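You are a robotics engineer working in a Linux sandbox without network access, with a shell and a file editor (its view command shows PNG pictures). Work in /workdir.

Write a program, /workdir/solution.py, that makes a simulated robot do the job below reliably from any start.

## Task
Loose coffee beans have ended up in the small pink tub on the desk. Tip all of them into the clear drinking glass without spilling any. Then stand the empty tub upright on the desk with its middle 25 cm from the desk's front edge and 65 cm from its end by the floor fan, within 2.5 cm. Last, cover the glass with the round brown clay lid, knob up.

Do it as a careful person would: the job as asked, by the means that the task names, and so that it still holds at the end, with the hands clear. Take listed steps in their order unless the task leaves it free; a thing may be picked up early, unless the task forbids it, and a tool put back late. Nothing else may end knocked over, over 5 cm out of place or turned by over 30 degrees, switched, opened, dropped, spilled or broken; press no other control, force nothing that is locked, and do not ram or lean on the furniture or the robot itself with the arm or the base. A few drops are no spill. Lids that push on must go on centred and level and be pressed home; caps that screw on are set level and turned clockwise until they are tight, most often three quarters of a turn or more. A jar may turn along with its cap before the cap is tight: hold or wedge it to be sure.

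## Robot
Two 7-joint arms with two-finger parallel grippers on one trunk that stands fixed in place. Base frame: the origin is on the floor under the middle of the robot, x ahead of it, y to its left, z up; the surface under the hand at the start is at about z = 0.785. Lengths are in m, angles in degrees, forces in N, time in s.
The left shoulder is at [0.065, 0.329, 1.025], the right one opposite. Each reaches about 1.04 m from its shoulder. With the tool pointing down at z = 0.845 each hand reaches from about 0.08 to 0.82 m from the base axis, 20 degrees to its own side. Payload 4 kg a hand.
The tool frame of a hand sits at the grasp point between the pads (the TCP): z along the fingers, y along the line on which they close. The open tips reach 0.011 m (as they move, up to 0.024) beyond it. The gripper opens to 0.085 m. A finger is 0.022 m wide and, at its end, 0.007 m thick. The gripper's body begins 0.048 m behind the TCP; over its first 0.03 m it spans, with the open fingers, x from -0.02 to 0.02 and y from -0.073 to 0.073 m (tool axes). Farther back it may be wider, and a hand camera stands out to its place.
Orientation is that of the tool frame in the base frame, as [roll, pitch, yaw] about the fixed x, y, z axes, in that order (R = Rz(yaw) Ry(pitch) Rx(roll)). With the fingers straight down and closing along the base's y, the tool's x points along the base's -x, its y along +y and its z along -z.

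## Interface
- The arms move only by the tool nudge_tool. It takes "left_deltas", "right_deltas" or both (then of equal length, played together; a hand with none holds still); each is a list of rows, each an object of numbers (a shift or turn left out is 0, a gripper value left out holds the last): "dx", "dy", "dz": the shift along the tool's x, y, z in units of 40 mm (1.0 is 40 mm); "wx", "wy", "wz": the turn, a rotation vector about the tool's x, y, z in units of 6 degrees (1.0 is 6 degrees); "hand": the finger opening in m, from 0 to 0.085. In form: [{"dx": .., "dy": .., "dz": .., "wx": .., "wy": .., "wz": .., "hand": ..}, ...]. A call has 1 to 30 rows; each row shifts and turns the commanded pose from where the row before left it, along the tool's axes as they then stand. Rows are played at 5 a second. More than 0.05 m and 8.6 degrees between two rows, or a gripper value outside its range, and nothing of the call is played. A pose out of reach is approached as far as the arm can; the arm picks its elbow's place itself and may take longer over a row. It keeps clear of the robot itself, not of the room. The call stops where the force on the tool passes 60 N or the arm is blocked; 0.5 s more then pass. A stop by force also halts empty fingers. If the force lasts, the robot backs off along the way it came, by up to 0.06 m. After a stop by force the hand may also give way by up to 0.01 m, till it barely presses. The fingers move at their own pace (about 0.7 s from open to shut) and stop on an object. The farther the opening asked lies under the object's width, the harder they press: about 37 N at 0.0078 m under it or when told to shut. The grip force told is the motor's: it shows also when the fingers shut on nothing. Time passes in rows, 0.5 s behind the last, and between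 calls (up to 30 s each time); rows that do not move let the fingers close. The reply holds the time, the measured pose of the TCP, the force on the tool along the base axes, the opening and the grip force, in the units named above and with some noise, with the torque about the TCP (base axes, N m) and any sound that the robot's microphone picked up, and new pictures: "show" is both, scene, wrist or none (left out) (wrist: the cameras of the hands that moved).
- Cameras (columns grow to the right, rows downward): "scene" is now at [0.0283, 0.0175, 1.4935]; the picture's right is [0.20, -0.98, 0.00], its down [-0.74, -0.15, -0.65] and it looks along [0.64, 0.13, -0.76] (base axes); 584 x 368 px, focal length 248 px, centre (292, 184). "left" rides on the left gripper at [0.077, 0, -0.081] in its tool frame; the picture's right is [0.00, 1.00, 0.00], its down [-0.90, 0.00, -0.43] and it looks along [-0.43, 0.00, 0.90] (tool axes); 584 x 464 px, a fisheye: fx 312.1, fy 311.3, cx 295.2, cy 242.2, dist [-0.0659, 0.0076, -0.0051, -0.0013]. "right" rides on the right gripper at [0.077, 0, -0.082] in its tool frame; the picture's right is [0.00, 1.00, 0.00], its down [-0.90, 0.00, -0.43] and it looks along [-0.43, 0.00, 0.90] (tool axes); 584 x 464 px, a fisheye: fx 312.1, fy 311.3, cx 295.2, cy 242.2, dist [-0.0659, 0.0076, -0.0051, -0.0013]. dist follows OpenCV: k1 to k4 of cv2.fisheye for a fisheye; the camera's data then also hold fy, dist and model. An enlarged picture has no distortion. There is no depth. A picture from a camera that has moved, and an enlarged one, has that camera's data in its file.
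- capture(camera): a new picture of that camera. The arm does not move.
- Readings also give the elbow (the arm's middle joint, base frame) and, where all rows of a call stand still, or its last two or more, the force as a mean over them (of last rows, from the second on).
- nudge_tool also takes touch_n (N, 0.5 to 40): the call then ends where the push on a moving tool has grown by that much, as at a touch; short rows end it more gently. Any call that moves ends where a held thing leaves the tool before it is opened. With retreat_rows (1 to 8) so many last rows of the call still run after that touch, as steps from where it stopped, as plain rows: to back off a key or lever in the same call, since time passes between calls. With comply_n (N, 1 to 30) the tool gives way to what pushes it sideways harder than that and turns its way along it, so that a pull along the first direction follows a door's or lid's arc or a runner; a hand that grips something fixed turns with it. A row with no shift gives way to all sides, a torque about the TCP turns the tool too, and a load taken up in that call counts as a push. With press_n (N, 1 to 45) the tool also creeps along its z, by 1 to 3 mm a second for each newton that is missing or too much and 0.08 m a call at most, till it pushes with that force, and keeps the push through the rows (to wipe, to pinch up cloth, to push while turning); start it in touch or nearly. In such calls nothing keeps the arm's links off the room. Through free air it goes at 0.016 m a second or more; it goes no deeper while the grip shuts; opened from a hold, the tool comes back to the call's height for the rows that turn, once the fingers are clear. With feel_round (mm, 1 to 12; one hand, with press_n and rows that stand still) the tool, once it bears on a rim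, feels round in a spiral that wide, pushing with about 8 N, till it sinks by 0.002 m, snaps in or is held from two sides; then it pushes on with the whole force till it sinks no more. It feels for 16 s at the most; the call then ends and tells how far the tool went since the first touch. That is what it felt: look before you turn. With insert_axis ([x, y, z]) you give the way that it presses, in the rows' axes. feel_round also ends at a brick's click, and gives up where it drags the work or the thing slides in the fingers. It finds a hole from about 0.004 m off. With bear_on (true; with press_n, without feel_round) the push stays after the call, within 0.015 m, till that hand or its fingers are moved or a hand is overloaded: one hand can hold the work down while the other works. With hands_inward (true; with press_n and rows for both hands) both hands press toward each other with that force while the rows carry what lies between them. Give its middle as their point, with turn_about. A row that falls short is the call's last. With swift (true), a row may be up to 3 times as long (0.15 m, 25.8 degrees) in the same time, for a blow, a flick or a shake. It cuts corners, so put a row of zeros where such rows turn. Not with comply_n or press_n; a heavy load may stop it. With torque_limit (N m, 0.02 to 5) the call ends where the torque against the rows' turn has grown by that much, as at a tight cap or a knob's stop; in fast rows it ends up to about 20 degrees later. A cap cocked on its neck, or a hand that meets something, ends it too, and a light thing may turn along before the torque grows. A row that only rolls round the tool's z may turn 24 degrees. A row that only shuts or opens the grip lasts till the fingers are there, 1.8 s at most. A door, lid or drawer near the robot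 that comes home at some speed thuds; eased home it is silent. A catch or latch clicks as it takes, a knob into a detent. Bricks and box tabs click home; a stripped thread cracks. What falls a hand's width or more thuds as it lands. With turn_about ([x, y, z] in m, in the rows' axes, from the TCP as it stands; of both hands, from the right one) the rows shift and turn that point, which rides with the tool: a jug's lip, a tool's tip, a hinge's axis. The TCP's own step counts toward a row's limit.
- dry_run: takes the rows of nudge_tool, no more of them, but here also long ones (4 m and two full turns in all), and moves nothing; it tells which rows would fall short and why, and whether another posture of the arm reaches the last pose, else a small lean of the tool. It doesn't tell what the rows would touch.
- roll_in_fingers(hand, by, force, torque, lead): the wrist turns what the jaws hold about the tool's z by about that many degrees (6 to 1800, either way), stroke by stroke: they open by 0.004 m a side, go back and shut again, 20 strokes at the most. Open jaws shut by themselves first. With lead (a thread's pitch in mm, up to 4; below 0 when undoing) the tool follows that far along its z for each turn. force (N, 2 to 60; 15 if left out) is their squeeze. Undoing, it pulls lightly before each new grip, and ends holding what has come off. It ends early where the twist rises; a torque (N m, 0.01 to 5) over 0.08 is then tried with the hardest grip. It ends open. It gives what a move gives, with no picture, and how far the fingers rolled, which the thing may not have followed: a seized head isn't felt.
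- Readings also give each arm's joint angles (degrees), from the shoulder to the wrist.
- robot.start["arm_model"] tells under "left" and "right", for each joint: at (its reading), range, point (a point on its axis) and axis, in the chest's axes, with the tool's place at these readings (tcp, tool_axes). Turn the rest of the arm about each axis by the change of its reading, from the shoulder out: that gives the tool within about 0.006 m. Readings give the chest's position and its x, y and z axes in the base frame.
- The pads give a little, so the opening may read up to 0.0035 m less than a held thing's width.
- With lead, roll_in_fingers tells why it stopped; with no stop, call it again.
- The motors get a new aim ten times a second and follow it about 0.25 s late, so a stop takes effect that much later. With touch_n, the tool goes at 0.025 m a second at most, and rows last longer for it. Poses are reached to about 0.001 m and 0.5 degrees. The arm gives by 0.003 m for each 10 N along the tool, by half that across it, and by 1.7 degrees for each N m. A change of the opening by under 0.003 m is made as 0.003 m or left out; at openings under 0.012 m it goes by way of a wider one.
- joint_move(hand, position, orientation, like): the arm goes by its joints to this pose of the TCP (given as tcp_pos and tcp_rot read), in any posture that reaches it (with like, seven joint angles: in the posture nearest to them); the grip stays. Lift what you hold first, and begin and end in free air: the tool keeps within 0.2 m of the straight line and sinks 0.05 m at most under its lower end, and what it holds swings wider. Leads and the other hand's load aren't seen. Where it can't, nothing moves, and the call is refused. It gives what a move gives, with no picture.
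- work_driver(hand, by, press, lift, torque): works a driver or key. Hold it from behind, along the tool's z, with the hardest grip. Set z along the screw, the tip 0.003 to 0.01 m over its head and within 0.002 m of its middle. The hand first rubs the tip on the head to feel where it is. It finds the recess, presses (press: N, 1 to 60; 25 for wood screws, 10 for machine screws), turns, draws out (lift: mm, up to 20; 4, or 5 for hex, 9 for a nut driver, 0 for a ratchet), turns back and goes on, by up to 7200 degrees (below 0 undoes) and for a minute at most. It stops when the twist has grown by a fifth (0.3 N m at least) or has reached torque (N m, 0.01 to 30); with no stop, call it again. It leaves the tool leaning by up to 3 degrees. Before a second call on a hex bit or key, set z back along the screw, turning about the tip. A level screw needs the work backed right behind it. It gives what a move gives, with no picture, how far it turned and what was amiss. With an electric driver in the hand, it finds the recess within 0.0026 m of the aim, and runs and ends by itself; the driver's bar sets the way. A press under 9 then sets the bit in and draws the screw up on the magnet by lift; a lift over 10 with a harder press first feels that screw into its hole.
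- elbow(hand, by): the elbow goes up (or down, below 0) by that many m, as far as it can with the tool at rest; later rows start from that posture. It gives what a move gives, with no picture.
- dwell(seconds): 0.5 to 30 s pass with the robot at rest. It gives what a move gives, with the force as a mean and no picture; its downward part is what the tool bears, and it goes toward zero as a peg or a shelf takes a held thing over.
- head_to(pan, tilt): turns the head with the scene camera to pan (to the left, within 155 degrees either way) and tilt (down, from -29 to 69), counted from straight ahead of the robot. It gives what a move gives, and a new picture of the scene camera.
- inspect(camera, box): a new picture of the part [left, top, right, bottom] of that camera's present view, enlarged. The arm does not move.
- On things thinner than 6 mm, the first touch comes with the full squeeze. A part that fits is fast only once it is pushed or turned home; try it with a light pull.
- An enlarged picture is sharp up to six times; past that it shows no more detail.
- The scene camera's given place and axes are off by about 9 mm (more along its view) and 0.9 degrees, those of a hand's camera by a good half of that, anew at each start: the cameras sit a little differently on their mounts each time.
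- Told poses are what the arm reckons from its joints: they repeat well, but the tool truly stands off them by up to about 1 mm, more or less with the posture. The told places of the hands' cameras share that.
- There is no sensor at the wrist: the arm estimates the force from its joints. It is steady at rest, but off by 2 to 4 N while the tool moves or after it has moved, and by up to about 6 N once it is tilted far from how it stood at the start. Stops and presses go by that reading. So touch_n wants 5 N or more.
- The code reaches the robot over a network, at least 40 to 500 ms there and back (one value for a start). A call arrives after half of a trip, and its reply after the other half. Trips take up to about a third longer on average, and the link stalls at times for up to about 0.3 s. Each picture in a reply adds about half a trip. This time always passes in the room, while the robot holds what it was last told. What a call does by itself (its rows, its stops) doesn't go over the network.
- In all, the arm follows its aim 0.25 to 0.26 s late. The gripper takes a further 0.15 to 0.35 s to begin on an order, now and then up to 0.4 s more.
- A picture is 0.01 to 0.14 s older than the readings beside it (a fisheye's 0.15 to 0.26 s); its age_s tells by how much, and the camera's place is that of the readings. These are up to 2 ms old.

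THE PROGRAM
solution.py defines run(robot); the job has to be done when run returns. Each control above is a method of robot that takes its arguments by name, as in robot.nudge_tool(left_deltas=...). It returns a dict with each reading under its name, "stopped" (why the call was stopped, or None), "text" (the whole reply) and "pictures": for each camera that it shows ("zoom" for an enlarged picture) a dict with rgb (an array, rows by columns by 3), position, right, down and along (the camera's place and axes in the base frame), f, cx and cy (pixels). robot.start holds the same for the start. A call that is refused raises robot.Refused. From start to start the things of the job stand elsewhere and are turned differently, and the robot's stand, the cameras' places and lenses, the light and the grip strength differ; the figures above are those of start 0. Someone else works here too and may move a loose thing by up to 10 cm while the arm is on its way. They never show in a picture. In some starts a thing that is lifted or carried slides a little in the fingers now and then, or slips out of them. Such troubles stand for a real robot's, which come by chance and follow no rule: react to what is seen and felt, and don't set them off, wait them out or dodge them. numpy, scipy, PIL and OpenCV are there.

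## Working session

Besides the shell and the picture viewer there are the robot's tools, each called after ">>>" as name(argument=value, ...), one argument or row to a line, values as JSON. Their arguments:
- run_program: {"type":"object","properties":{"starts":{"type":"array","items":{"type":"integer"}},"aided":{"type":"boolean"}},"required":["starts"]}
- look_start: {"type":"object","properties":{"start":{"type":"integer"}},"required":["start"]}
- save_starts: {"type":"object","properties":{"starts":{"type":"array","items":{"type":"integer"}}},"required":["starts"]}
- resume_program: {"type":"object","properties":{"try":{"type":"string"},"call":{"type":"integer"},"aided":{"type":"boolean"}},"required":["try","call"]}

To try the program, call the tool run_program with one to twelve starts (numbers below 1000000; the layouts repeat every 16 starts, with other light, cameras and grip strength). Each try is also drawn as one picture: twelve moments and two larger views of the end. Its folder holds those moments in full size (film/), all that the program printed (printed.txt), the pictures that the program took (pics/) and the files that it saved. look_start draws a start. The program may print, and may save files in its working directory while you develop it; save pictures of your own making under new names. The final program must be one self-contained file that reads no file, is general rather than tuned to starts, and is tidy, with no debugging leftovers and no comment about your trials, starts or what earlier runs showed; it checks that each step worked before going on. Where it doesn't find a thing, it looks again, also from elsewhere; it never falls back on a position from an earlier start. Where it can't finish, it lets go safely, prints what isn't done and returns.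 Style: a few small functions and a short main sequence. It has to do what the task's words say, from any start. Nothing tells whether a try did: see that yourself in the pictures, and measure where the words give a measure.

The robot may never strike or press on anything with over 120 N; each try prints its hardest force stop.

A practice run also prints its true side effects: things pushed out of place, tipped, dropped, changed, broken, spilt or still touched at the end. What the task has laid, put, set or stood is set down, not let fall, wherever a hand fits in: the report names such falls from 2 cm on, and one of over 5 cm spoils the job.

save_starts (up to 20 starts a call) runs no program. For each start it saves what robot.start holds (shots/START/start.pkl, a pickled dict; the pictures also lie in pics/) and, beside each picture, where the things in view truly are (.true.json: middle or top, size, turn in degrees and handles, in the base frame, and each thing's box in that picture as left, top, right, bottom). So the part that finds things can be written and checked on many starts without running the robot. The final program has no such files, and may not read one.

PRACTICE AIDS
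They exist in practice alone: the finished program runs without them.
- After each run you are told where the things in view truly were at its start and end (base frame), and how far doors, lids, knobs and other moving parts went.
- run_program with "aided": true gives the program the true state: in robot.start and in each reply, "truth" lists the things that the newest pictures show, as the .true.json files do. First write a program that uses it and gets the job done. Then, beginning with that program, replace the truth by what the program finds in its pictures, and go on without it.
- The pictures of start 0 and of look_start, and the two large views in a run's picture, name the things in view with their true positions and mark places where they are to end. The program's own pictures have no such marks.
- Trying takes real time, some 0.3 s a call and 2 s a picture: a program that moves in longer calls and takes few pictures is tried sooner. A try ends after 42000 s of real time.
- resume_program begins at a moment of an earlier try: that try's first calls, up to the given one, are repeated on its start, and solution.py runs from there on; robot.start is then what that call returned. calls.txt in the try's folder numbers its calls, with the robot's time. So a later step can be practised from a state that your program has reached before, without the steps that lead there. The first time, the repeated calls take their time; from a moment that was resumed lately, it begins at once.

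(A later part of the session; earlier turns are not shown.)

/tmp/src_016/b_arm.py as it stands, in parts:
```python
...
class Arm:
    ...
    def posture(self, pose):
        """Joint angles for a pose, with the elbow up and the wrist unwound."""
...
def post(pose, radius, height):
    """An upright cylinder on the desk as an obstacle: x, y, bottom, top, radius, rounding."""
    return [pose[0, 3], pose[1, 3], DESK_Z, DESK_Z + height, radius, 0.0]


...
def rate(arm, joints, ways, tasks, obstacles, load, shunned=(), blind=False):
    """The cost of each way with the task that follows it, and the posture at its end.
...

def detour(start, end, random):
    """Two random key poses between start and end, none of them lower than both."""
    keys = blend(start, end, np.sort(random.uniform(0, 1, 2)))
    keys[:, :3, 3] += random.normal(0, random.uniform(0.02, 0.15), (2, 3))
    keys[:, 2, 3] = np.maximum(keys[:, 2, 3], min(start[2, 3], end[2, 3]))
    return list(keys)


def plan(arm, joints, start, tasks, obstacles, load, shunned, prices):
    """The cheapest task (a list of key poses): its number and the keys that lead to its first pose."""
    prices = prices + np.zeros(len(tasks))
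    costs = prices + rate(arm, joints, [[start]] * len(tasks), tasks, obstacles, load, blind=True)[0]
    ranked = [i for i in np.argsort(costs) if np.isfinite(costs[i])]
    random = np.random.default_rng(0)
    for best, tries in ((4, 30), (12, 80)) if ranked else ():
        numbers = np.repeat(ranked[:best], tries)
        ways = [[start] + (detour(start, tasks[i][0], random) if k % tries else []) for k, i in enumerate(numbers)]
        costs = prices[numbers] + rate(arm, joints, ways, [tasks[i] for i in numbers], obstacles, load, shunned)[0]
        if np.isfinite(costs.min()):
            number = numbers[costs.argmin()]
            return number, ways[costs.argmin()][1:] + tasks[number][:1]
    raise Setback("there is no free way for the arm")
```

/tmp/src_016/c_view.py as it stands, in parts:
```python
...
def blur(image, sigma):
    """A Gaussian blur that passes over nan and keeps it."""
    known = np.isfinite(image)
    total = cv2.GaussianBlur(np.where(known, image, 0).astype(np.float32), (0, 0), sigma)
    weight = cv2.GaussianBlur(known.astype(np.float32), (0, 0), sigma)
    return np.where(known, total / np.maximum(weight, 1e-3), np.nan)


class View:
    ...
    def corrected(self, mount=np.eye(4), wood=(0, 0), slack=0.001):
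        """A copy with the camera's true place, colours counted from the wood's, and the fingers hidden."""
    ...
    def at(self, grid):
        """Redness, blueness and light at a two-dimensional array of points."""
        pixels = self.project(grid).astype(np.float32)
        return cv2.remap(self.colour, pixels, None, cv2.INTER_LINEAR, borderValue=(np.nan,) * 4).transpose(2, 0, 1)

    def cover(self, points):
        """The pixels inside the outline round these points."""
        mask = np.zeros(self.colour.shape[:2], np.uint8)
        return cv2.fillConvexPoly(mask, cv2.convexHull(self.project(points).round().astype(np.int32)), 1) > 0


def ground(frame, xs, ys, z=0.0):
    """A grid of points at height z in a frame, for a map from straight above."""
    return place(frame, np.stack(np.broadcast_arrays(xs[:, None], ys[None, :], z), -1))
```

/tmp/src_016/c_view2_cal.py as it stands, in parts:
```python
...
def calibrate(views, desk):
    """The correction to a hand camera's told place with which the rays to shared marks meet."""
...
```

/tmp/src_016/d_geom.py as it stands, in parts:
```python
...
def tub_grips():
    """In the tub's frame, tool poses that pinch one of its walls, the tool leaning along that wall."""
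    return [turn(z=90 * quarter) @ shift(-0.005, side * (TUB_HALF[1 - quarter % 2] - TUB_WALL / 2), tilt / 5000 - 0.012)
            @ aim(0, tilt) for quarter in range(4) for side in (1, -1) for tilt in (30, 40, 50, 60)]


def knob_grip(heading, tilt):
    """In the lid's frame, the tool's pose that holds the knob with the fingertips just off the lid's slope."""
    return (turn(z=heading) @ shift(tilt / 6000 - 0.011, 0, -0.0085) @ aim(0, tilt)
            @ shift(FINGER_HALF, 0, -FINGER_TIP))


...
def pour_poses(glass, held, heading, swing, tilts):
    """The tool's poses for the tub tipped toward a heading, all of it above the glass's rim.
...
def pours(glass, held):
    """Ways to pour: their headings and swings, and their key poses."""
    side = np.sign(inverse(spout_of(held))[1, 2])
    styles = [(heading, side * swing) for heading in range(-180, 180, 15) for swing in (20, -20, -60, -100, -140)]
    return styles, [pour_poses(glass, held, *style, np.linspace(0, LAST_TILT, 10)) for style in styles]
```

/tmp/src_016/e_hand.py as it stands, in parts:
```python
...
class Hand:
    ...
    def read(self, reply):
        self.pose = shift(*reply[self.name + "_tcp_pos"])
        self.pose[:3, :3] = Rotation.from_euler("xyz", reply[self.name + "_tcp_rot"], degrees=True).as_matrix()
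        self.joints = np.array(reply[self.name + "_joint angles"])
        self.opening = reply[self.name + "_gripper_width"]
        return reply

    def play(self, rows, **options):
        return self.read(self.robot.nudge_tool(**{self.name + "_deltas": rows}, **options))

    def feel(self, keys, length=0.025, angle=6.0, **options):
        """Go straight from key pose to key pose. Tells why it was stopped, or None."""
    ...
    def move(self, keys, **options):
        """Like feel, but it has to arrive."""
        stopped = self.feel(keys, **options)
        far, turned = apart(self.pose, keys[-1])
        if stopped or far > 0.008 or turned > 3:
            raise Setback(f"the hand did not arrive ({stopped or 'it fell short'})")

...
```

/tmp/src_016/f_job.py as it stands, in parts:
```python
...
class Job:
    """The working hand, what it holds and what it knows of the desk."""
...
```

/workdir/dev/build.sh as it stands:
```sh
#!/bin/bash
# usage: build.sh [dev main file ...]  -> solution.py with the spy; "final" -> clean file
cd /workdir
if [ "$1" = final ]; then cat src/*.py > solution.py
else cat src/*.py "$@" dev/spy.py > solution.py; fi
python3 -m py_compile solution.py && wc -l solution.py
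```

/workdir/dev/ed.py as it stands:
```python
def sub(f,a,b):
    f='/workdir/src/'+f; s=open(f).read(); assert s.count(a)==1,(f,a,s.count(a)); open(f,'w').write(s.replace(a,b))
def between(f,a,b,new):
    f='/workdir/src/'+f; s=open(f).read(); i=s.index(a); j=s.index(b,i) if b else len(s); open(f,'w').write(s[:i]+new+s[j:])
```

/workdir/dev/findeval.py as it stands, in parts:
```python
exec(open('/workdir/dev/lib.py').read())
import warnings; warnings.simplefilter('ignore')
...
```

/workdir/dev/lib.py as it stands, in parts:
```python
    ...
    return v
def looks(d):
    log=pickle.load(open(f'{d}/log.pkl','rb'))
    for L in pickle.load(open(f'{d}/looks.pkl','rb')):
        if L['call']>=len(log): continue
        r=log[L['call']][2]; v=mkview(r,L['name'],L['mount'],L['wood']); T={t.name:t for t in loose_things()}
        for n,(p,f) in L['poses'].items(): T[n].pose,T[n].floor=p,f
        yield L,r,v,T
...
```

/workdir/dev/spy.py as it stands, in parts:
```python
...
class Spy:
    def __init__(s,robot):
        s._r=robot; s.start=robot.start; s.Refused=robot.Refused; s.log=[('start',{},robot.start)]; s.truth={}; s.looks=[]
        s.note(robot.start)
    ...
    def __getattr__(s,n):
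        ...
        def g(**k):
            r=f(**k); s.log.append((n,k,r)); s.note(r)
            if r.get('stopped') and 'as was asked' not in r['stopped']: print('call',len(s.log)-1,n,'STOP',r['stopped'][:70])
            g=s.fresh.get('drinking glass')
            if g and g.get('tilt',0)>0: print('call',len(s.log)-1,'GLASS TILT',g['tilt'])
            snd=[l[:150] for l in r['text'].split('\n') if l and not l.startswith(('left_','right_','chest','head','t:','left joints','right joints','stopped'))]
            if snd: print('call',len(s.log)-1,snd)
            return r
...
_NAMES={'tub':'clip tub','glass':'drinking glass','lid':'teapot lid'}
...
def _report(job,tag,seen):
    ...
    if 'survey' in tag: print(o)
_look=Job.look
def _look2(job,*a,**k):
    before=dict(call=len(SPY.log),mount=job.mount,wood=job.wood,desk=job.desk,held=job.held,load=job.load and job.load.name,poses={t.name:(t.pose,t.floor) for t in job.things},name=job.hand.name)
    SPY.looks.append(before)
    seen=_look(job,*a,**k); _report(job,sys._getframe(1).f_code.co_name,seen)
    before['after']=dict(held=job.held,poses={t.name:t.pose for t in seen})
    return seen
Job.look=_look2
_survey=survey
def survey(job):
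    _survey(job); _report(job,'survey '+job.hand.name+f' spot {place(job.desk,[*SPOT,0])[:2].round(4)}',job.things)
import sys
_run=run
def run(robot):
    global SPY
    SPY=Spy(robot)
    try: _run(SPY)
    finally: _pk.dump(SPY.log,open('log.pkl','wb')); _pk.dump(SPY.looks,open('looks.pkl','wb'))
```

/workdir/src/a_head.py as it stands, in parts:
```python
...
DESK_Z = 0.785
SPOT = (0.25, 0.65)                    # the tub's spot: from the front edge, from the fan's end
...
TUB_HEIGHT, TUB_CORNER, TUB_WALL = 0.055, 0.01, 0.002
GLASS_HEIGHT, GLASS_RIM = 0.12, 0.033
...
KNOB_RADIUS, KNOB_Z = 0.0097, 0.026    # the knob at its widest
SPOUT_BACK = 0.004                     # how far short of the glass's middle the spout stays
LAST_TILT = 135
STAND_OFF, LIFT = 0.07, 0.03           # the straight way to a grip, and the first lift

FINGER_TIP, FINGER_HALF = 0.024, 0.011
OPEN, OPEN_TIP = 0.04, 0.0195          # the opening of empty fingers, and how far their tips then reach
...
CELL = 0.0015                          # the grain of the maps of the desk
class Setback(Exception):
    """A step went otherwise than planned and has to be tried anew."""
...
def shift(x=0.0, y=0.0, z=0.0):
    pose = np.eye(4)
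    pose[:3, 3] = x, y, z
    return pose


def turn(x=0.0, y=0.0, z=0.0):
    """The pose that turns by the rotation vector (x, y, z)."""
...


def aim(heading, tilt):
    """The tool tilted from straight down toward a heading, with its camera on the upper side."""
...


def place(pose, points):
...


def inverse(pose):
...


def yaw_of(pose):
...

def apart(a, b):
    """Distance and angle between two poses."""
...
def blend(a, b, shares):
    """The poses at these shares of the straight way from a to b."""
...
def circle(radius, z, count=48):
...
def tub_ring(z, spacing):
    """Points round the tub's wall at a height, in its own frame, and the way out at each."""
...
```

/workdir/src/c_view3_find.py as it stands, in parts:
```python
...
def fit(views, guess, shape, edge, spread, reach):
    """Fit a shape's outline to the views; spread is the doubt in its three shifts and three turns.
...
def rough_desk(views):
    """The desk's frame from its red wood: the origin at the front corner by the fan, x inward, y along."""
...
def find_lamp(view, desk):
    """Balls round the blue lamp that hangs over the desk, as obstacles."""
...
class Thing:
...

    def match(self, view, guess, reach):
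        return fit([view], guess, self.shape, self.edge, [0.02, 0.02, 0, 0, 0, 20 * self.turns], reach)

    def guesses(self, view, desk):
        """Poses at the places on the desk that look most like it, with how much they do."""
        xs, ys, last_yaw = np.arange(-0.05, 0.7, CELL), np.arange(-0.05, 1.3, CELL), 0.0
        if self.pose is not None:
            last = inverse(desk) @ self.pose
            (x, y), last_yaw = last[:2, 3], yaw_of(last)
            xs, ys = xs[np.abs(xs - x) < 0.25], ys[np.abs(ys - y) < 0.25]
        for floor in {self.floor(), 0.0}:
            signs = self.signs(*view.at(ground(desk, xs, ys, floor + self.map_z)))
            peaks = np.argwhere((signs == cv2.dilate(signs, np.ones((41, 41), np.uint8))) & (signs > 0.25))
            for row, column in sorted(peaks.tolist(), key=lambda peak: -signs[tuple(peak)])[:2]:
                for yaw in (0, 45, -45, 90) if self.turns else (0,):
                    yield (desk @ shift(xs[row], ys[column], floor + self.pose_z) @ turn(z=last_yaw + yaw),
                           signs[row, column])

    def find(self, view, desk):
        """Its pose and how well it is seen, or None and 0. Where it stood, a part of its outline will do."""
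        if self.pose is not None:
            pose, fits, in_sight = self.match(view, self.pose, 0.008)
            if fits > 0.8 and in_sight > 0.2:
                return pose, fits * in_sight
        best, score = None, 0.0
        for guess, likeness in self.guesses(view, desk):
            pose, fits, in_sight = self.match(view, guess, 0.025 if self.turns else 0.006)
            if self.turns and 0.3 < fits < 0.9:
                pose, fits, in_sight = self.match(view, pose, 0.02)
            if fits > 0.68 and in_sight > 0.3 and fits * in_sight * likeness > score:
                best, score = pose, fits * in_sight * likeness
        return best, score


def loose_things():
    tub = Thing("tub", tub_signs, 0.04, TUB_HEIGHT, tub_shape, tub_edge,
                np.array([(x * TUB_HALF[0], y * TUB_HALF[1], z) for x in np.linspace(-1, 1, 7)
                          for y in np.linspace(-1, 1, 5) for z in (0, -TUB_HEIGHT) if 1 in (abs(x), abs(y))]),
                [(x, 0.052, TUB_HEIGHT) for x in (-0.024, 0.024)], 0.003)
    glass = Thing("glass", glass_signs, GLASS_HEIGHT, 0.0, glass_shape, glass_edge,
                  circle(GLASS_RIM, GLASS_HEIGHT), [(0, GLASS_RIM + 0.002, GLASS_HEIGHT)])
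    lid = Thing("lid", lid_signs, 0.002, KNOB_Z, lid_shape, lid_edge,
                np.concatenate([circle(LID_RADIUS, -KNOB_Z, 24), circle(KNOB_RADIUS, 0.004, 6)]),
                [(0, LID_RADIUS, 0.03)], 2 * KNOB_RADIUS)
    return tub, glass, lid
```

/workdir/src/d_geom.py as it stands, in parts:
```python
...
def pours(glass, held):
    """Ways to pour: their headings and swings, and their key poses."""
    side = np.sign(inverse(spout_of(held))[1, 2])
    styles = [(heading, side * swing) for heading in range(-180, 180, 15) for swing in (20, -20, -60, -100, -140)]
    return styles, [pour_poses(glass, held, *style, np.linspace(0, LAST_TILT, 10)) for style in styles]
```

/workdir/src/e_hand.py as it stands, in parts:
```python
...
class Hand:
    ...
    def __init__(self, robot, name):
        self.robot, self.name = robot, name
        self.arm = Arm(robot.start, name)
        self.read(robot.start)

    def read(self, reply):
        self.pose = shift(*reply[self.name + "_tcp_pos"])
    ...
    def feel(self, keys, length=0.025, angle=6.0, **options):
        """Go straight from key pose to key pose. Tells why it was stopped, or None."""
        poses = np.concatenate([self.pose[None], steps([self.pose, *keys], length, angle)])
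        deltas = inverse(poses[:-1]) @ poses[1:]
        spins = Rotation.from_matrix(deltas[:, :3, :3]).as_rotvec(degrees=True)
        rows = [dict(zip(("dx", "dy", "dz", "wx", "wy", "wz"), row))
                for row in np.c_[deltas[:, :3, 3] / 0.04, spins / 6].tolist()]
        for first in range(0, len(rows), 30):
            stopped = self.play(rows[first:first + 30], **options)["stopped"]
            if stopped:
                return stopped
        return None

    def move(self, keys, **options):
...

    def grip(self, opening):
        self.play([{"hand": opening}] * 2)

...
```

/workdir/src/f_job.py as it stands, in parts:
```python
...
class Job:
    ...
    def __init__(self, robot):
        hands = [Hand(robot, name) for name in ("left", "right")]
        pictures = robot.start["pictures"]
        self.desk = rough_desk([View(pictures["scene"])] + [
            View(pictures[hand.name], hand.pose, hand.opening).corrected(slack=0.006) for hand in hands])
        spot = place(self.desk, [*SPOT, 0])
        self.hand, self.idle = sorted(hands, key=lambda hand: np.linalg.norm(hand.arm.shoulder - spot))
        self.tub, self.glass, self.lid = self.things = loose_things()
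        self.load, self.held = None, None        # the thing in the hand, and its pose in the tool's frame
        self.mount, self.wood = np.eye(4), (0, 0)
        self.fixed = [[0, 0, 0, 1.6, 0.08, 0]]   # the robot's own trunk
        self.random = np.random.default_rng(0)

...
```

```bash
cd /workdir; python3 - <<'E'
exec(open('dev/ed.py').read())
between('c_view3_find.py','    def match(self','def loose_things','''    def match(self, view, guess, reach):
        """The fit from a guess, which counts for nothing if the view grazes the outline."""
        pose, fits, in_sight = fit([view], guess, self.shape, self.edge, [0.02, 0.02, 0, 0, 0, 20 * self.turns], reach)
        ray = view.pose[:3, 3] - place(pose, [0, 0, self.map_z - self.pose_z])
        return pose, fits * (ray[2] > 0.4 * np.linalg.norm(ray)), in_sight

    def guesses(self, view, desk):
        """Poses at the places on the desk that look most like it, with how much they do."""
        xs, ys, last_yaw = np.arange(-0.05, 0.62, CELL), np.arange(-0.05, 1.3, CELL), 0.0
        if self.pose is not None:
            last = inverse(desk) @ self.pose
            (x, y), last_yaw = last[:2, 3], yaw_of(last)
            xs, ys = x + np.arange(-0.2, 0.2, CELL), y + np.arange(-0.2, 0.2, CELL)
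        for floor in {self.floor(), 0.0}:
            signs = self.signs(*view.at(ground(desk, xs, ys, floor + self.map_z)))
            peaks = np.argwhere((signs == cv2.dilate(signs, np.ones((41, 41), np.uint8))) & (signs > 0.25))
            for row, column in sorted(peaks.tolist(), key=lambda peak: -signs[tuple(peak)])[:2]:
                for yaw in (0, 45, -45, 90) if self.turns else (0,):
                    yield (desk @ shift(xs[row], ys[column], floor + self.pose_z) @ turn(z=last_yaw + yaw),
                           signs[row, column])

    def find(self, view, desk):
        """Its pose and how well it is seen, or None and 0. The less is known, the better it has to be seen."""
        best, score = None, 0.32
        if self.pose is not None:
            pose, fits, in_sight = self.match(view, self.pose, 0.008)
            if fits > 0.75 and in_sight > 0.35:
                return pose, fits * in_sight
            score = 0.0
        for guess, likeness in self.guesses(view, desk):
            pose, fits, in_sight = self.match(view, guess, 0.025 if self.turns else 0.006)
            if self.turns and 0.3 < fits < 0.9:
                pose, fits, in_sight = self.match(view, pose, 0.02)
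            if fits > 0.68 and in_sight > 0.3 and fits * in_sight * likeness > score:
                best, score = pose, fits * in_sight * likeness
        return best, score * (best is not None)


''')
between('b_arm.py','def detour','def plan','''def detour(start, end, shoulder, random):
    """Two random key poses between start and end, drawn toward the shoulder and not lower than both."""
    keys = blend(start, end, np.sort(random.uniform(0, 1, 2)))
    keys[:, :2, 3] += random.uniform(0, 0.7) ** 2 * (shoulder[:2] - keys[:, :2, 3])
    keys[:, :3, 3] += random.normal(0, random.uniform(0.02, 0.12), (2, 3))
    keys[:, 2, 3] = np.maximum(keys[:, 2, 3], min(start[2, 3], end[2, 3]))
    return list(keys)


''')
between('b_arm.py','def plan',None,'''def plan(arm, joints, start, tasks, obstacles, load, shunned, prices, random):
    """The cheapest task (a list of key poses): its number and the keys that lead to its first pose."""
    prices = prices + np.zeros(len(tasks))
    costs = prices + rate(arm, joints, [[start]] * len(tasks), tasks, obstacles, load, blind=True)[0]
    ranked = [i for i in np.argsort(costs) if np.isfinite(costs[i])]
    for best, tries in ((4, 30), (12, 80)) if ranked else ():
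        numbers = np.repeat(ranked[:best], tries)
        ways = [[start] + (detour(start, tasks[i][0], arm.shoulder, random) if k % tries else [])
                for k, i in enumerate(numbers)]
        costs = prices[numbers] + rate(arm, joints, ways, [tasks[i] for i in numbers], obstacles, load, shunned)[0]
        if np.isfinite(costs.min()):
            number = numbers[costs.argmin()]
            return number, ways[costs.argmin()][1:] + tasks[number][:1]
    raise Setback("there is no free way for the arm")


''')
sub('e_hand.py','''        self.read(robot.start)

''','''        self.trail = []                          # the key poses of the way back
        self.read(robot.start)

''')
sub('e_hand.py','''        for first in range(0, len(rows), 30):
            stopped = self.play(rows[first:first + 30], **options)["stopped"]
            if stopped:
                return stopped
        return None
''','''        self.trail.append(self.pose)
        for first in range(0, len(rows), 30):
            stopped = self.play(rows[first:first + 30], **options)["stopped"]
            if stopped:
                return stopped
        self.trail += keys[:-1]
        return None
''')
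between('e_hand.py','    def grip','    def look','''    def retrace(self):
        """Go back the way that it came."""
        if self.trail:
            self.feel(self.trail[::-1], length=0.015)
        self.trail = []

    def grip(self, opening):
        self.play([{"hand": opening}] * 2)

    def swing_to(self, pose, like=None):
        """Go through free air to a pose: by the joints, or else straight."""
        joints = self.arm.posture(pose) if like is None else like
        angles = Rotation.from_matrix(pose[:3, :3]).as_euler("xyz", degrees=True)
        try:
            self.read(self.robot.joint_move(hand=self.name, position=pose[:3, 3].tolist(),
                                            orientation=angles.tolist(), like=joints.tolist()))
        except self.robot.Refused:
            self.feel([pose])
        self.trail = []

''')
between('f_job.py','        self.fixed =',None,'''        self.lamp = []
        self.random = np.random.default_rng(0)

    def obstacles(self, but=()):
        """The robot's trunk, the lamp, the standing things, and the cluttered back of the desk behind them."""
        known = [thing for thing in self.things if thing.pose is not None]
        depth = max([0.38] + [(inverse(self.desk) @ thing.pose)[0, 3] for thing in known]) + 0.09
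        return ([[0, 0, 0, 1.6, 0.08, 0], post(self.desk @ shift(depth + 50, SPOT[1]), 50, 0.25)] + self.lamp
                + [part for thing in known if thing not in (self.load, *but) for part in thing.obstacles()])

    def go(self, tasks, prices=0.0, but=()):
        """Choose a task and go to its first pose. The way keeps off all things, the task may touch some."""
        hand, load = self.hand, self.load and place(self.held, self.load.body)
        shunned = [part for thing in but for part in thing.obstacles()]
        number, way = plan(hand.arm, hand.joints, hand.pose, tasks, self.obstacles(but), load, shunned,
                           prices, self.random)
        try:
            hand.move(way)
        finally:
            hand.trail = []
        return number

    def look(self, sought=None):
        """Take a picture and follow the things in it. Tells whether it shows the sought one."""
        self.view = self.hand.look().corrected(self.mount, self.wood)
        view, seen = copy.deepcopy(self.view), False
        if self.load:
            self.follow_load()
            view.colour[view.cover(place(self.hand.pose @ self.held, self.load.body * 1.05))] = np.nan
        for thing in self.things:
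            pose, score = (None, 0.0) if thing is self.load else thing.find(view, self.desk)
            if thing is sought and score or score > 0.35 and (thing.missing or apart(pose, thing.pose)[0] > 0.025):
                thing.pose, thing.missing, seen = pose, False, seen or thing is sought
        return seen

    def holds(self):
        return self.hand.opening > self.load.width / 2

    def follow_load(self):
        """See how the load lies in the fingers now. It can slide and turn between the pads."""
        thing, tool = self.load, self.hand.pose
        pads = tool @ shift(z=0.01)
        inside = inverse(pads) @ tool @ self.held
        best = 0.0
        for sag in (0, 10, -10, 22, -22, 35, -35):
            pose, fits, _ = fit([self.view], pads @ turn(y=sag) @ inside, thing.shape, thing.edge,
                                [0.005, 0.005, 0.003, 2, 4, 2], 0.01)
            if fits > best:
                best, held = fits, inverse(tool) @ pose
            if fits > 0.8:
                break
        self.dbg = best
        if best < 0.6 or not self.holds():
            raise Setback(f"the {thing.name} is not in the fingers as it should be")
        self.held = held

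    def locate(self, thing):
        """Look for a missing thing from ever new places: round where it was, then all over the desk."""
        stance = shift(*-self.hand.pose[:3, 3]) @ self.hand.pose if self.load else aim(0, 30)
        stance = turn(z=-np.degrees(np.arctan2(stance[1, 2], stance[0, 2]))) @ stance
        for _ in range(6):
            if not thing.missing:
                return
            near = self.desk @ shift(0.25, self.random.uniform(0.2, 1.1)) if thing.pose is None else thing.pose
            tasks = [[shift(*near[:2, 3], DESK_Z) @ turn(z=heading)
                      @ shift(*self.random.uniform([-0.22, -0.1, 0.18], [-0.05, 0.1, 0.3])) @ stance]
                     for heading in self.random.uniform(-180, 180, 40)]
            self.go(tasks, self.random.uniform(0, 4, len(tasks)))
            self.look(thing)
        if thing.missing:
            thing.pose = None
            raise Setback(f"the {thing.name} is not to be seen")


''')
open('src/g_main.py','w').write('''# ---------------------------------------------------------------- taking and setting down

def confirm(job, thing, leeway):
    """Look that a thing stands where the plan has it."""
    planned = thing.pose
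    thing.missing = not job.look(thing)
    far, turned = apart(planned, thing.pose)
    if thing.missing or far > leeway or turned > 8:
        raise Setback(f"the {thing.name} is not where it was expected")


def grasps(thing, grips):
    """For each grip, the keys that come up to it and lift."""
    return [[pose @ shift(z=-STAND_OFF), pose, shift(z=LIFT) @ pose] for pose in (thing.pose @ grip for grip in grips)]


def take(job, thing, grips, prices):
    """Pick a thing up with the cheapest of these grips, looking all the way that it is still there."""
    hand = job.hand
    grip = grips[job.go(grasps(thing, grips), prices, but=(thing, job.glass) if thing.floor() else (thing,))]
    confirm(job, thing, 0.015)
    hand.move([thing.pose @ grip @ shift(z=-0.04)], length=0.01)
    confirm(job, thing, 0.008)
    hand.move([thing.pose @ grip], length=0.004, touch_n=10)
    confirm(job, thing, 0.005)
    hand.grip(0.0)
    if not thing.width / 2 < hand.opening < thing.width + 0.004:
        hand.grip(OPEN)
        raise Setback(f"the fingers missed the {thing.name}")
    job.load, job.held, hand.trail = thing, inverse(grip), []
    hand.move([shift(z=LIFT) @ hand.pose], length=0.008)
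    hand.trail = []
    job.look()


def bring(job, sites, prices, back=0.0, but=()):
    """Carry the load toward the cheapest of these sites, to stop over it or short of it by back.

    Gives the pose in which the load is to stand there.
    """
    poses = [site @ shift(z=job.load.pose_z) @ turn(z=yaw) for site in sites for yaw in HEADINGS]
    tasks = []
    for pose in poses:
        tool = pose @ inverse(job.held)
        way = tool[:3, 2] + tool[:3, 0]
        short = -back * way[:2] / np.linalg.norm(way[:2])
        tasks.append([shift(*short, LIFT) @ tool, shift(z=LIFT) @ tool, tool, tool @ shift(z=-STAND_OFF)])
    return poses[job.go(tasks, np.repeat(prices, len(HEADINGS)), but)]


def set_down(job, pose, base=None):
    """Lower the load to its place till it touches, look that all is as planned, let go and draw back."""
    hand, thing, under = job.hand, job.load, base and base.pose
    job.look()
    goal = pose @ inverse(job.held)
    hand.move([shift(z=0.006) @ goal], length=0.008)
    if not hand.feel([shift(z=-0.012) @ goal], length=0.001, touch_n=5):
        raise Setback(f"the {thing.name} found nothing to stand on")
    job.look(base)
    far, turned = apart(hand.pose @ job.held, pose)
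    if far > 0.009 or turned > 10 or base and apart(base.pose, under)[0] > 0.009:
        raise Setback(f"the {thing.name} did not come down on its place")
    hand.grip(OPEN)
    job.load, thing.pose, hand.trail = None, pose, [hand.pose @ shift(z=-STAND_OFF)]
    hand.retrace()
    confirm(job, thing, 0.008)


def put_aside(job):
    """Stand the load on the desk: where it came from, or else near the tub's spot."""
    sites = [shift(*job.load.pose[:2, 3], DESK_Z)] + [job.desk @ shift(SPOT[0], SPOT[1] + y) for y in (0, -0.12, 0.12)]
    set_down(job, bring(job, sites, [0, 10, 20, 20]))


def recover(job):
    """Back out of a step that went wrong, minding that the load may have slipped out."""
    hand, thing = job.hand, job.load
    if thing and not job.holds():
        left = hand.pose @ job.held
        floor = GLASS_HEIGHT * (thing is job.lid and left[2, 3] > DESK_Z + GLASS_HEIGHT)
        thing.pose = shift(*left[:2, 3], DESK_Z + floor + thing.pose_z) @ turn(z=yaw_of(left))
        thing.missing, job.load, hand.trail = True, None, [hand.pose @ shift(z=-0.04)]
    hand.retrace()
    if not job.load:
        hand.grip(OPEN)


# ---------------------------------------------------------------- the steps of the job

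def survey(job):
    """Look over the desk: calibrate the camera and find the desk's edges, the lamp and the things."""
    hand, side = job.hand, np.sign(job.hand.arm.shoulder[1])
    job.idle.swing_to(shift(0.25, -0.55 * side, 1.2) @ aim(180, 0), job.idle.joints)
    hand.grip(OPEN)
    desk = job.desk @ shift(*job.random.uniform(-0.02, 0.02, 3))
    right, left = (desk @ shift(0.09, y, 0.31) @ aim(0, 30) for y in (0.44, 0.8))
    ahead = desk @ shift(0.08, 0.65 - 0.1 * side, 0.43) @ aim(14 * side, 70)
    raw = []
    for pose in (right @ turn(z=-30), right @ turn(z=30), ahead, left @ turn(z=30), left @ turn(z=-30)):
        hand.swing_to(pose)
        raw.append(hand.look())
    job.mount = calibrate(raw, job.desk)
    bare = ground(job.desk, np.arange(0.02, 0.3, 0.01), np.arange(0.1, 0.9, 0.01))
    job.wood = np.nanmedian([view.corrected(job.mount).at(bare)[:2] for view in raw], (0, 2, 3))
    views = [view.corrected(job.mount, job.wood) for view in raw]
    job.desk, fits, _ = fit(views, job.desk, desk_shape, wood_edge, [0.05, 0.05, 0, 0, 0, 3], 0.04)
    if fits < 0.5:
        job.desk = rough_desk(views)
        raise Setback("the desk's edges are not where they seemed to be")
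    job.lamp = find_lamp(views[2], job.desk)
    for thing in job.things:
        thing.pose = max((thing.find(view, job.desk) for view in views), key=lambda found: found[1])[0]
        thing.missing = thing.pose is None
    for thing in job.things:
        job.locate(thing)


def pouring_prices(job, grips):
    """For each of the handiest grips on the tub, what the best pours with it cost."""
    hand, tasks, obstacles = job.hand, grasps(job.tub, grips), job.obstacles([job.tub])
    costs, postures = rate(hand.arm, hand.joints, [[hand.pose]] * len(tasks), tasks, obstacles, None, blind=True)
    prices = np.full(len(grips), 1000.0)
    for i in np.argsort(costs)[:min(10, np.isfinite(costs).sum())]:
        held = inverse(grips[i])
        ways = pours(job.glass.pose, held)[1]
        pour_costs = rate(hand.arm, postures[i], [tasks[i][-1:]] * len(ways), ways, obstacles,
                          place(held, job.tub.body), blind=True)[0]
        prices[i] = np.minimum(np.sort(pour_costs)[:3], min(pour_costs.min() + 15, prices[i])).mean()
    return prices


def beans_left(job):
    """Whether the last picture shows a dark bean in the held tub."""
    opening = job.view.cover(place(job.hand.pose @ job.held, tub_ring(0.0, 0.01)[0] * 0.95))
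    light = np.where(opening, job.view.colour[..., 2], np.nan)
    dark = (light < np.nanpercentile(light, 75) - 1.1).astype(np.uint8)
    return cv2.erode(dark, np.ones((5, 5), np.uint8)).any()


def tip_beans(job):
    """Tip the tub over the glass, stage by stage, till it is empty."""
    hand, tub, glass = job.hand, job.tub, job.glass
    job.locate(glass)
    if not job.load:
        job.locate(tub)
        take(job, tub, tub_grips(), pouring_prices(job, tub_grips()))
    styles, tasks = pours(glass.pose, job.held)
    style = styles[job.go(tasks)]
    confirm(job, glass, 0.015)

    def tip(first, last, pace):
        hand.move(pour_poses(glass.pose, job.held, *style, np.linspace(first, last, 5)), length=0.015, angle=pace)

    for first, last, pace in ((0, 45, 4.0), (45, 70, 2.0)):
        tip(first, last, pace)
        confirm(job, glass, 0.012)
    for first, last in ((70, 85), (85, 100), (100, 115), (115, LAST_TILT)):
        under = glass.pose
        tip(first, last, 1.5)
        job.look()
        if glass.pose is not under:
            raise Setback("the glass has been moved")
    if beans_left(job):
        for _ in range(3):
            tip(LAST_TILT, 115, 8.0)
            tip(115, LAST_TILT, 8.0)
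        job.look()
        if beans_left(job):
            raise Setback("there are still beans in the tub")
    hand.retrace()


def stand_tub(job):
    """Stand the tub on its spot, unless it is seen standing there."""
    tub, spot = job.tub, job.desk @ shift(*SPOT)
    if not job.load:
        tub.missing = True
        job.locate(tub)
        if apart(tub.pose, spot @ shift(z=TUB_HEIGHT))[0] < 0.018:
            return
        take(job, tub, tub_grips(), 0.0)
    sites = [spot] + [spot @ shift(x, y) for x, y, _ in circle(0.013, 0, 4)]
    set_down(job, bring(job, sites, [0, 30, 30, 30, 30]))


def cover_glass(job):
    """Lay the lid on the glass, unless it is seen lying there."""
    glass, lid = job.glass, job.lid
    if not job.load:
        job.locate(lid)
        if glass.pose is not None and apart(lid.pose, glass.pose @ shift(z=GLASS_HEIGHT + KNOB_Z))[0] < 0.008:
            return
        grips = [(heading, tilt) for heading in HEADINGS for tilt in (12, 22, 32)]
        take(job, lid, [knob_grip(*grip) for grip in grips], np.array([tilt / 10 for _, tilt in grips]))
    job.locate(glass)
    planned = glass.pose
    pose = bring(job, [planned @ shift(z=GLASS_HEIGHT)], [0], back=0.09, but=[glass])
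    confirm(job, glass, 0.015)
    pose = glass.pose @ inverse(planned) @ pose
    job.hand.move([shift(z=0.02) @ pose @ inverse(job.held)])
    set_down(job, pose, base=glass)


def attempt(job, step):
    """Do a step, anew after each setback and with a new grip after several. Tells whether it got done."""
    for failures in range(10):
        try:
            if failures:
                recover(job)
            if job.load and failures in (4, 7):
                put_aside(job)
            step(job)
            return True
        except (Setback, job.hand.robot.Refused) as setback:
            print(f"Setback: {setback}.")
    return False


def let_go(job):
    """Free the hand: put the load aside, or else lower it till it stands."""
    if job.load and not attempt(job, put_aside):
        job.hand.feel([shift(z=DESK_Z - job.hand.pose[2, 3]) @ job.hand.pose], length=0.004, touch_n=5)
        job.hand.grip(OPEN)
        job.hand.feel([job.hand.pose @ shift(z=-STAND_OFF)])


def run(robot):
    job = Job(robot)
    to_do = [(survey, "find the things"), (tip_beans, "tip the beans into the glass"),
             (stand_tub, "stand the tub on its spot"), (cover_glass, "cover the glass"),
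             (stand_tub, "see that the tub still stands on its spot")]
    while to_do and attempt(job, to_do[0][0]):
        to_do.pop(0)
    if to_do:
        recover(job)
        let_go(job)
    print("Not done: " + "; ".join(words for _, words in to_do) + "." if to_do else "Done.")
''')
sub('a_head.py',"LAST_TILT = 135\n","LAST_TILT = 135\nHEADINGS = range(-180, 180, 15)\n")
sub('d_geom.py',"for heading in range(-180, 180, 15) for swing","for heading in HEADINGS for swing")
s=open('dev/spy.py').read()
a=s.index("_look=Job.look"); b=s.index("_survey=survey")
s=s[:a]+'''_look=Job.look
def _look2(job,*a,**k):
    old={t.name:t.pose for t in job.things}
    before=dict(call=len(SPY.log),mount=job.mount,wood=job.wood,desk=job.desk,lamp=job.lamp,held=job.held,load=job.load and job.load.name,poses={t.name:(t.pose,t.missing) for t in job.things},name=job.hand.name)
    SPY.looks.append(before)
    out=_look(job,*a,**k); seen=[t for t in job.things if t.pose is not old[t.name]]
    f=sys._getframe(1); tag=f.f_code.co_name+('/'+f.f_back.f_code.co_name if f.f_code.co_name in('confirm','locate') else '')
    _report(job,tag+(' BEANS' if job.load is job.tub and beans_left(job) else ''),seen)
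    before['after']=dict(held=job.held,poses={t.name:t.pose for t in seen})
    return out
Job.look=_look2
_print=print
def print(*a):
    _print(*a) if not str(a[0]).startswith('Setback') else _print(len(SPY.log)-1,*a)
    open('detail.txt','a').write('    # '+' '.join(map(str,a))+'\\n')
'''+s[b:]
s=s.replace("""            g=s.fresh.get('drinking glass')""","""            for nm in _NAMES.values():
                t=s.fresh.get(nm); o=s.was.get(nm)
                if t and o and r['left_gripper_width']>.03 and r['right_gripper_width']>.03 and s.free and np.linalg.norm(np.subtract(t['centre'],o['centre']))>.003: print('call',len(s.log)-1,'MOVED',nm,o['centre'],t['centre'])
                elif t and o and nm=='drinking glass' and np.linalg.norm(np.subtract(t['centre'],o['centre']))>.0025: print('call',len(s.log)-1,'MOVED',nm,o['centre'],t['centre'])
                if t: s.was[nm]=t
            s.free=r['left_gripper_width']>.03 and r['right_gripper_width']>.03
            g=s.fresh.get('drinking glass')""").replace("s.truth={};","s.truth={}; s.was={}; s.free=True;")
open('dev/spy.py','w').write(s)
s=open('dev/lib.py').read().replace("T[n].pose,T[n].floor=p,f","T[n].pose=p"); open('dev/lib.py','w').write(s)
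E
dev/build.sh; cat dev/plantest.py; cat dev/layouts.py
```

```text
1144 solution.py
import sys,time
sys.path.insert(0,'/workdir/dev')
from layouts import layout
exec(''.join(open(f'/workdir/src/{n}.py').read() for n in ['a_head','b_arm','d_geom']))
TP=np.array([(x * TUB_HALF[0], y * TUB_HALF[1], z) for x in np.linspace(-1, 1, 7) for y in np.linspace(-1, 1, 5) for z in (0, -TUB_HEIGHT) if 1 in (abs(x), abs(y))])
def table(s,jit,seed):
    st,th=layout(s); rs=np.random.default_rng(seed)
    D=th['near desk']; desk=shift(*D['centre'][:2],DESK_Z)@turn(z=D['yaw'])@shift(-.3525,-.635)
    J=lambda:shift(*rs.uniform(-jit,jit,2))
    tub=J()@shift(*th['clip tub']['centre'][:2],.84)@turn(z=D['yaw']); glass=J()@shift(*th['drinking glass']['centre'][:2],DESK_Z); lid=J()@shift(*th['teapot lid']['centre'][:2],DESK_Z)
    name='right' if s==1 else 'left'; arm=Arm(st,name)
    lamp=[[*p[:2],p[2],p[2],0,r] for p,r in zip(place(desk@shift(.375,.72,.35),SHADE_BALLS[:,:3]),SHADE_BALLS[:,3])]+[[0,0,0,1.6,.08,0]]
    obs=lamp+[post(glass,.034,.12),post(lid,.041,.03)]
    T=desk@shift(.09,.8,.33)@aim(-15,30); q0=arm.posture(T)
    grips=[tub@g for g in tub_grips()]; t0=time.time()
    c,Q=rate(arm,q0,[[T]]*len(grips),[[g@shift(z=-.07),g,shift(z=.03)@g] for g in grips],obs,None,blind=True)
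    out=f"{s} glass {(np.linalg.inv(desk)@glass)[:2,3].round(2)} tub {(np.linalg.inv(desk)@tub)[:2,3].round(2)} "
    for i in np.argsort(c)[:min(6,np.isfinite(c).sum())]:
        g=grips[i]; held=inverse(g)@tub; styles,tasks=pours(glass,held)
        cc,_=rate(arm,Q[i],[[shift(z=.03)@g]]*len(tasks),tasks,obs,place(held,TP),blind=True)
        out+=f' q{i//8}s{i//4%2}t{i%4}:{c[i]:.0f}+'+(f'{cc.min():.0f}/{np.isfinite(cc).sum()}({styles[cc.argmin()][0]},{styles[cc.argmin()][1]:.0f})' if np.isfinite(cc.min()) else 'X')
    print(out,f'{time.time()-t0:.0f}s',flush=True)
for s in map(int,sys.argv[3:] or range(16)): table(s,float(sys.argv[1]),s+int(sys.argv[2]))
import json,pickle,numpy as np
def layout(s):
    th={}
    for c in ['scene','left','right']:
        for t in json.load(open(f'/workdir/shots/{s}/pics/000_{c}.true.json'))['things']:
            if 'size' in t: th[t['name']]=t
    return pickle.load(open(f'/workdir/shots/{s}/start.pkl','rb')),th
```

```bash
cd /workdir; python3 - <<'E'
exec(open('dev/ed.py').read())
sub('g_main.py','''    sites = [shift(*job.load.pose[:2, 3], DESK_Z)] + [job.desk @ shift(SPOT[0], SPOT[1] + y) for y in (0, -0.12, 0.12)]
    set_down(job, bring(job, sites, [0, 10, 20, 20]))
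''','''    if job.load:
        sites = [job.desk @ shift(SPOT[0], SPOT[1] + aside) for aside in (0, -0.12, 0.12)]
        set_down(job, bring(job, [shift(*job.load.pose[:2, 3], DESK_Z), *sites], [0, 10, 20, 20]))
''')
sub('g_main.py','if job.load and failures in (4, 7):','if failures in (4, 7):')
sub('g_main.py','if job.load and not attempt(job, put_aside):','if not attempt(job, put_aside) and job.load:')
E
cat > dev/beantest.py <<'E'
exec(open('/workdir/dev/lib.py').read())
import warnings; warnings.simplefilter('ignore')
s=open('/workdir/src/g_main.py').read(); exec(s[s.index('def beans_left'):s.index('def tip_beans')].replace("return cv2.erode(dark, np.ones((5, 5), np.uint8)).any()","return int(cv2.erode(dark, np.ones((5, 5), np.uint8)).sum()),round(float(np.nanmin(cv2.blur(np.nan_to_num(light,nan=9),(5,5)))-np.nanpercentile(light,75)),2)"))
class J: pass
for d in sys.argv[1:]:
    o=d[-7:]
    for L,r,v,T in looks(d):
        if L['load']!='tub' or 'after' not in L: continue
        j=J(); j.view=v; j.hand=J(); j.hand.pose=v.tool; j.held=L['after']['held']
        o+=f" {np.degrees(np.arccos(min(1,(v.tool@j.held)[2,2]))):.0f}:{beans_left(j)}".replace(', ','/')
    print(o)
E
python3 dev/beantest.py runs/016_start*; dev/build.sh
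```

```text
start32 0:(1847/-1.85) 1:(1370/-1.97) 50:(5551/-2.59) 75:(4252/-3.02) 96:(2159/-2.31) 114:(1515/-2.58) 137:(0/-0.56) 0:(0/-0.72)
start33
start34
start35 1:(813/-2.07) 2:(972/-1.72) 51:(4635/-2.45) 73:(3553/-2.91) 95:(2824/-2.86) 114:(107/-1.71) 136:(0/-0.65) 3:(0/-0.69)
start36 1:(1130/-2.24) 1:(831/-1.95) 49:(3063/-2.52) 75:(2790/-2.98) 95:(3466/-2.97) 115:(2380/-2.96) 135:(0/-0.58) 0:(0/-0.59)
start37 1:(3712/-2.22) 1:(4725/-2.21) 49:(4784/-2.44) 74:(3831/-3.19) 99:(2868/-2.73) 114:(472/-2.39) 133:(0/-0.65) 1:(0/-0.58)
start38 0:(725/-2.17) 0:(824/-2.03) 49:(2833/-2.72) 76:(5339/-3.14) 95:(2469/-3.14) 114:(591/-2.78) 136:(0/-0.58) 2:(0/-0.64)
start39
start40 0:(3284/-2.34) 3:(2913/-2.23) 53:(3406/-2.32) 74:(1370/-3.12) 96:(529/-2.18) 115:(1009/-2.81) 136:(0/-0.6) 2:(0/-0.72)
start41 1:(693/-1.83) 4:(553/-1.95) 48:(1715/-2.46) 76:(3453/-3.04) 92:(4091/-3.18) 116:(756/-2.84) 135:(0/-0.56) 3:(0/-0.6)
start42 0:(261/-2.04) 0:(253/-2.02) 50:(2342/-2.79) 75:(4470/-2.94) 95:(3908/-3.31) 115:(1782/-3.16) 135:(0/-0.56) 1:(0/-0.63)
start43 1:(2203/-2.34) 3:(1422/-2.16) 3:(2104/-2.32) 3:(1349/-2.13) 2:(1638/-2.3) 50:(8167/-2.72) 77:(4782/-3.24) 94:(1295/-2.9) 116:(522/-2.43) 135:(0/-0.78) 4:(0/-0.66) 1:(0/-0.67)
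1145 solution.py
```

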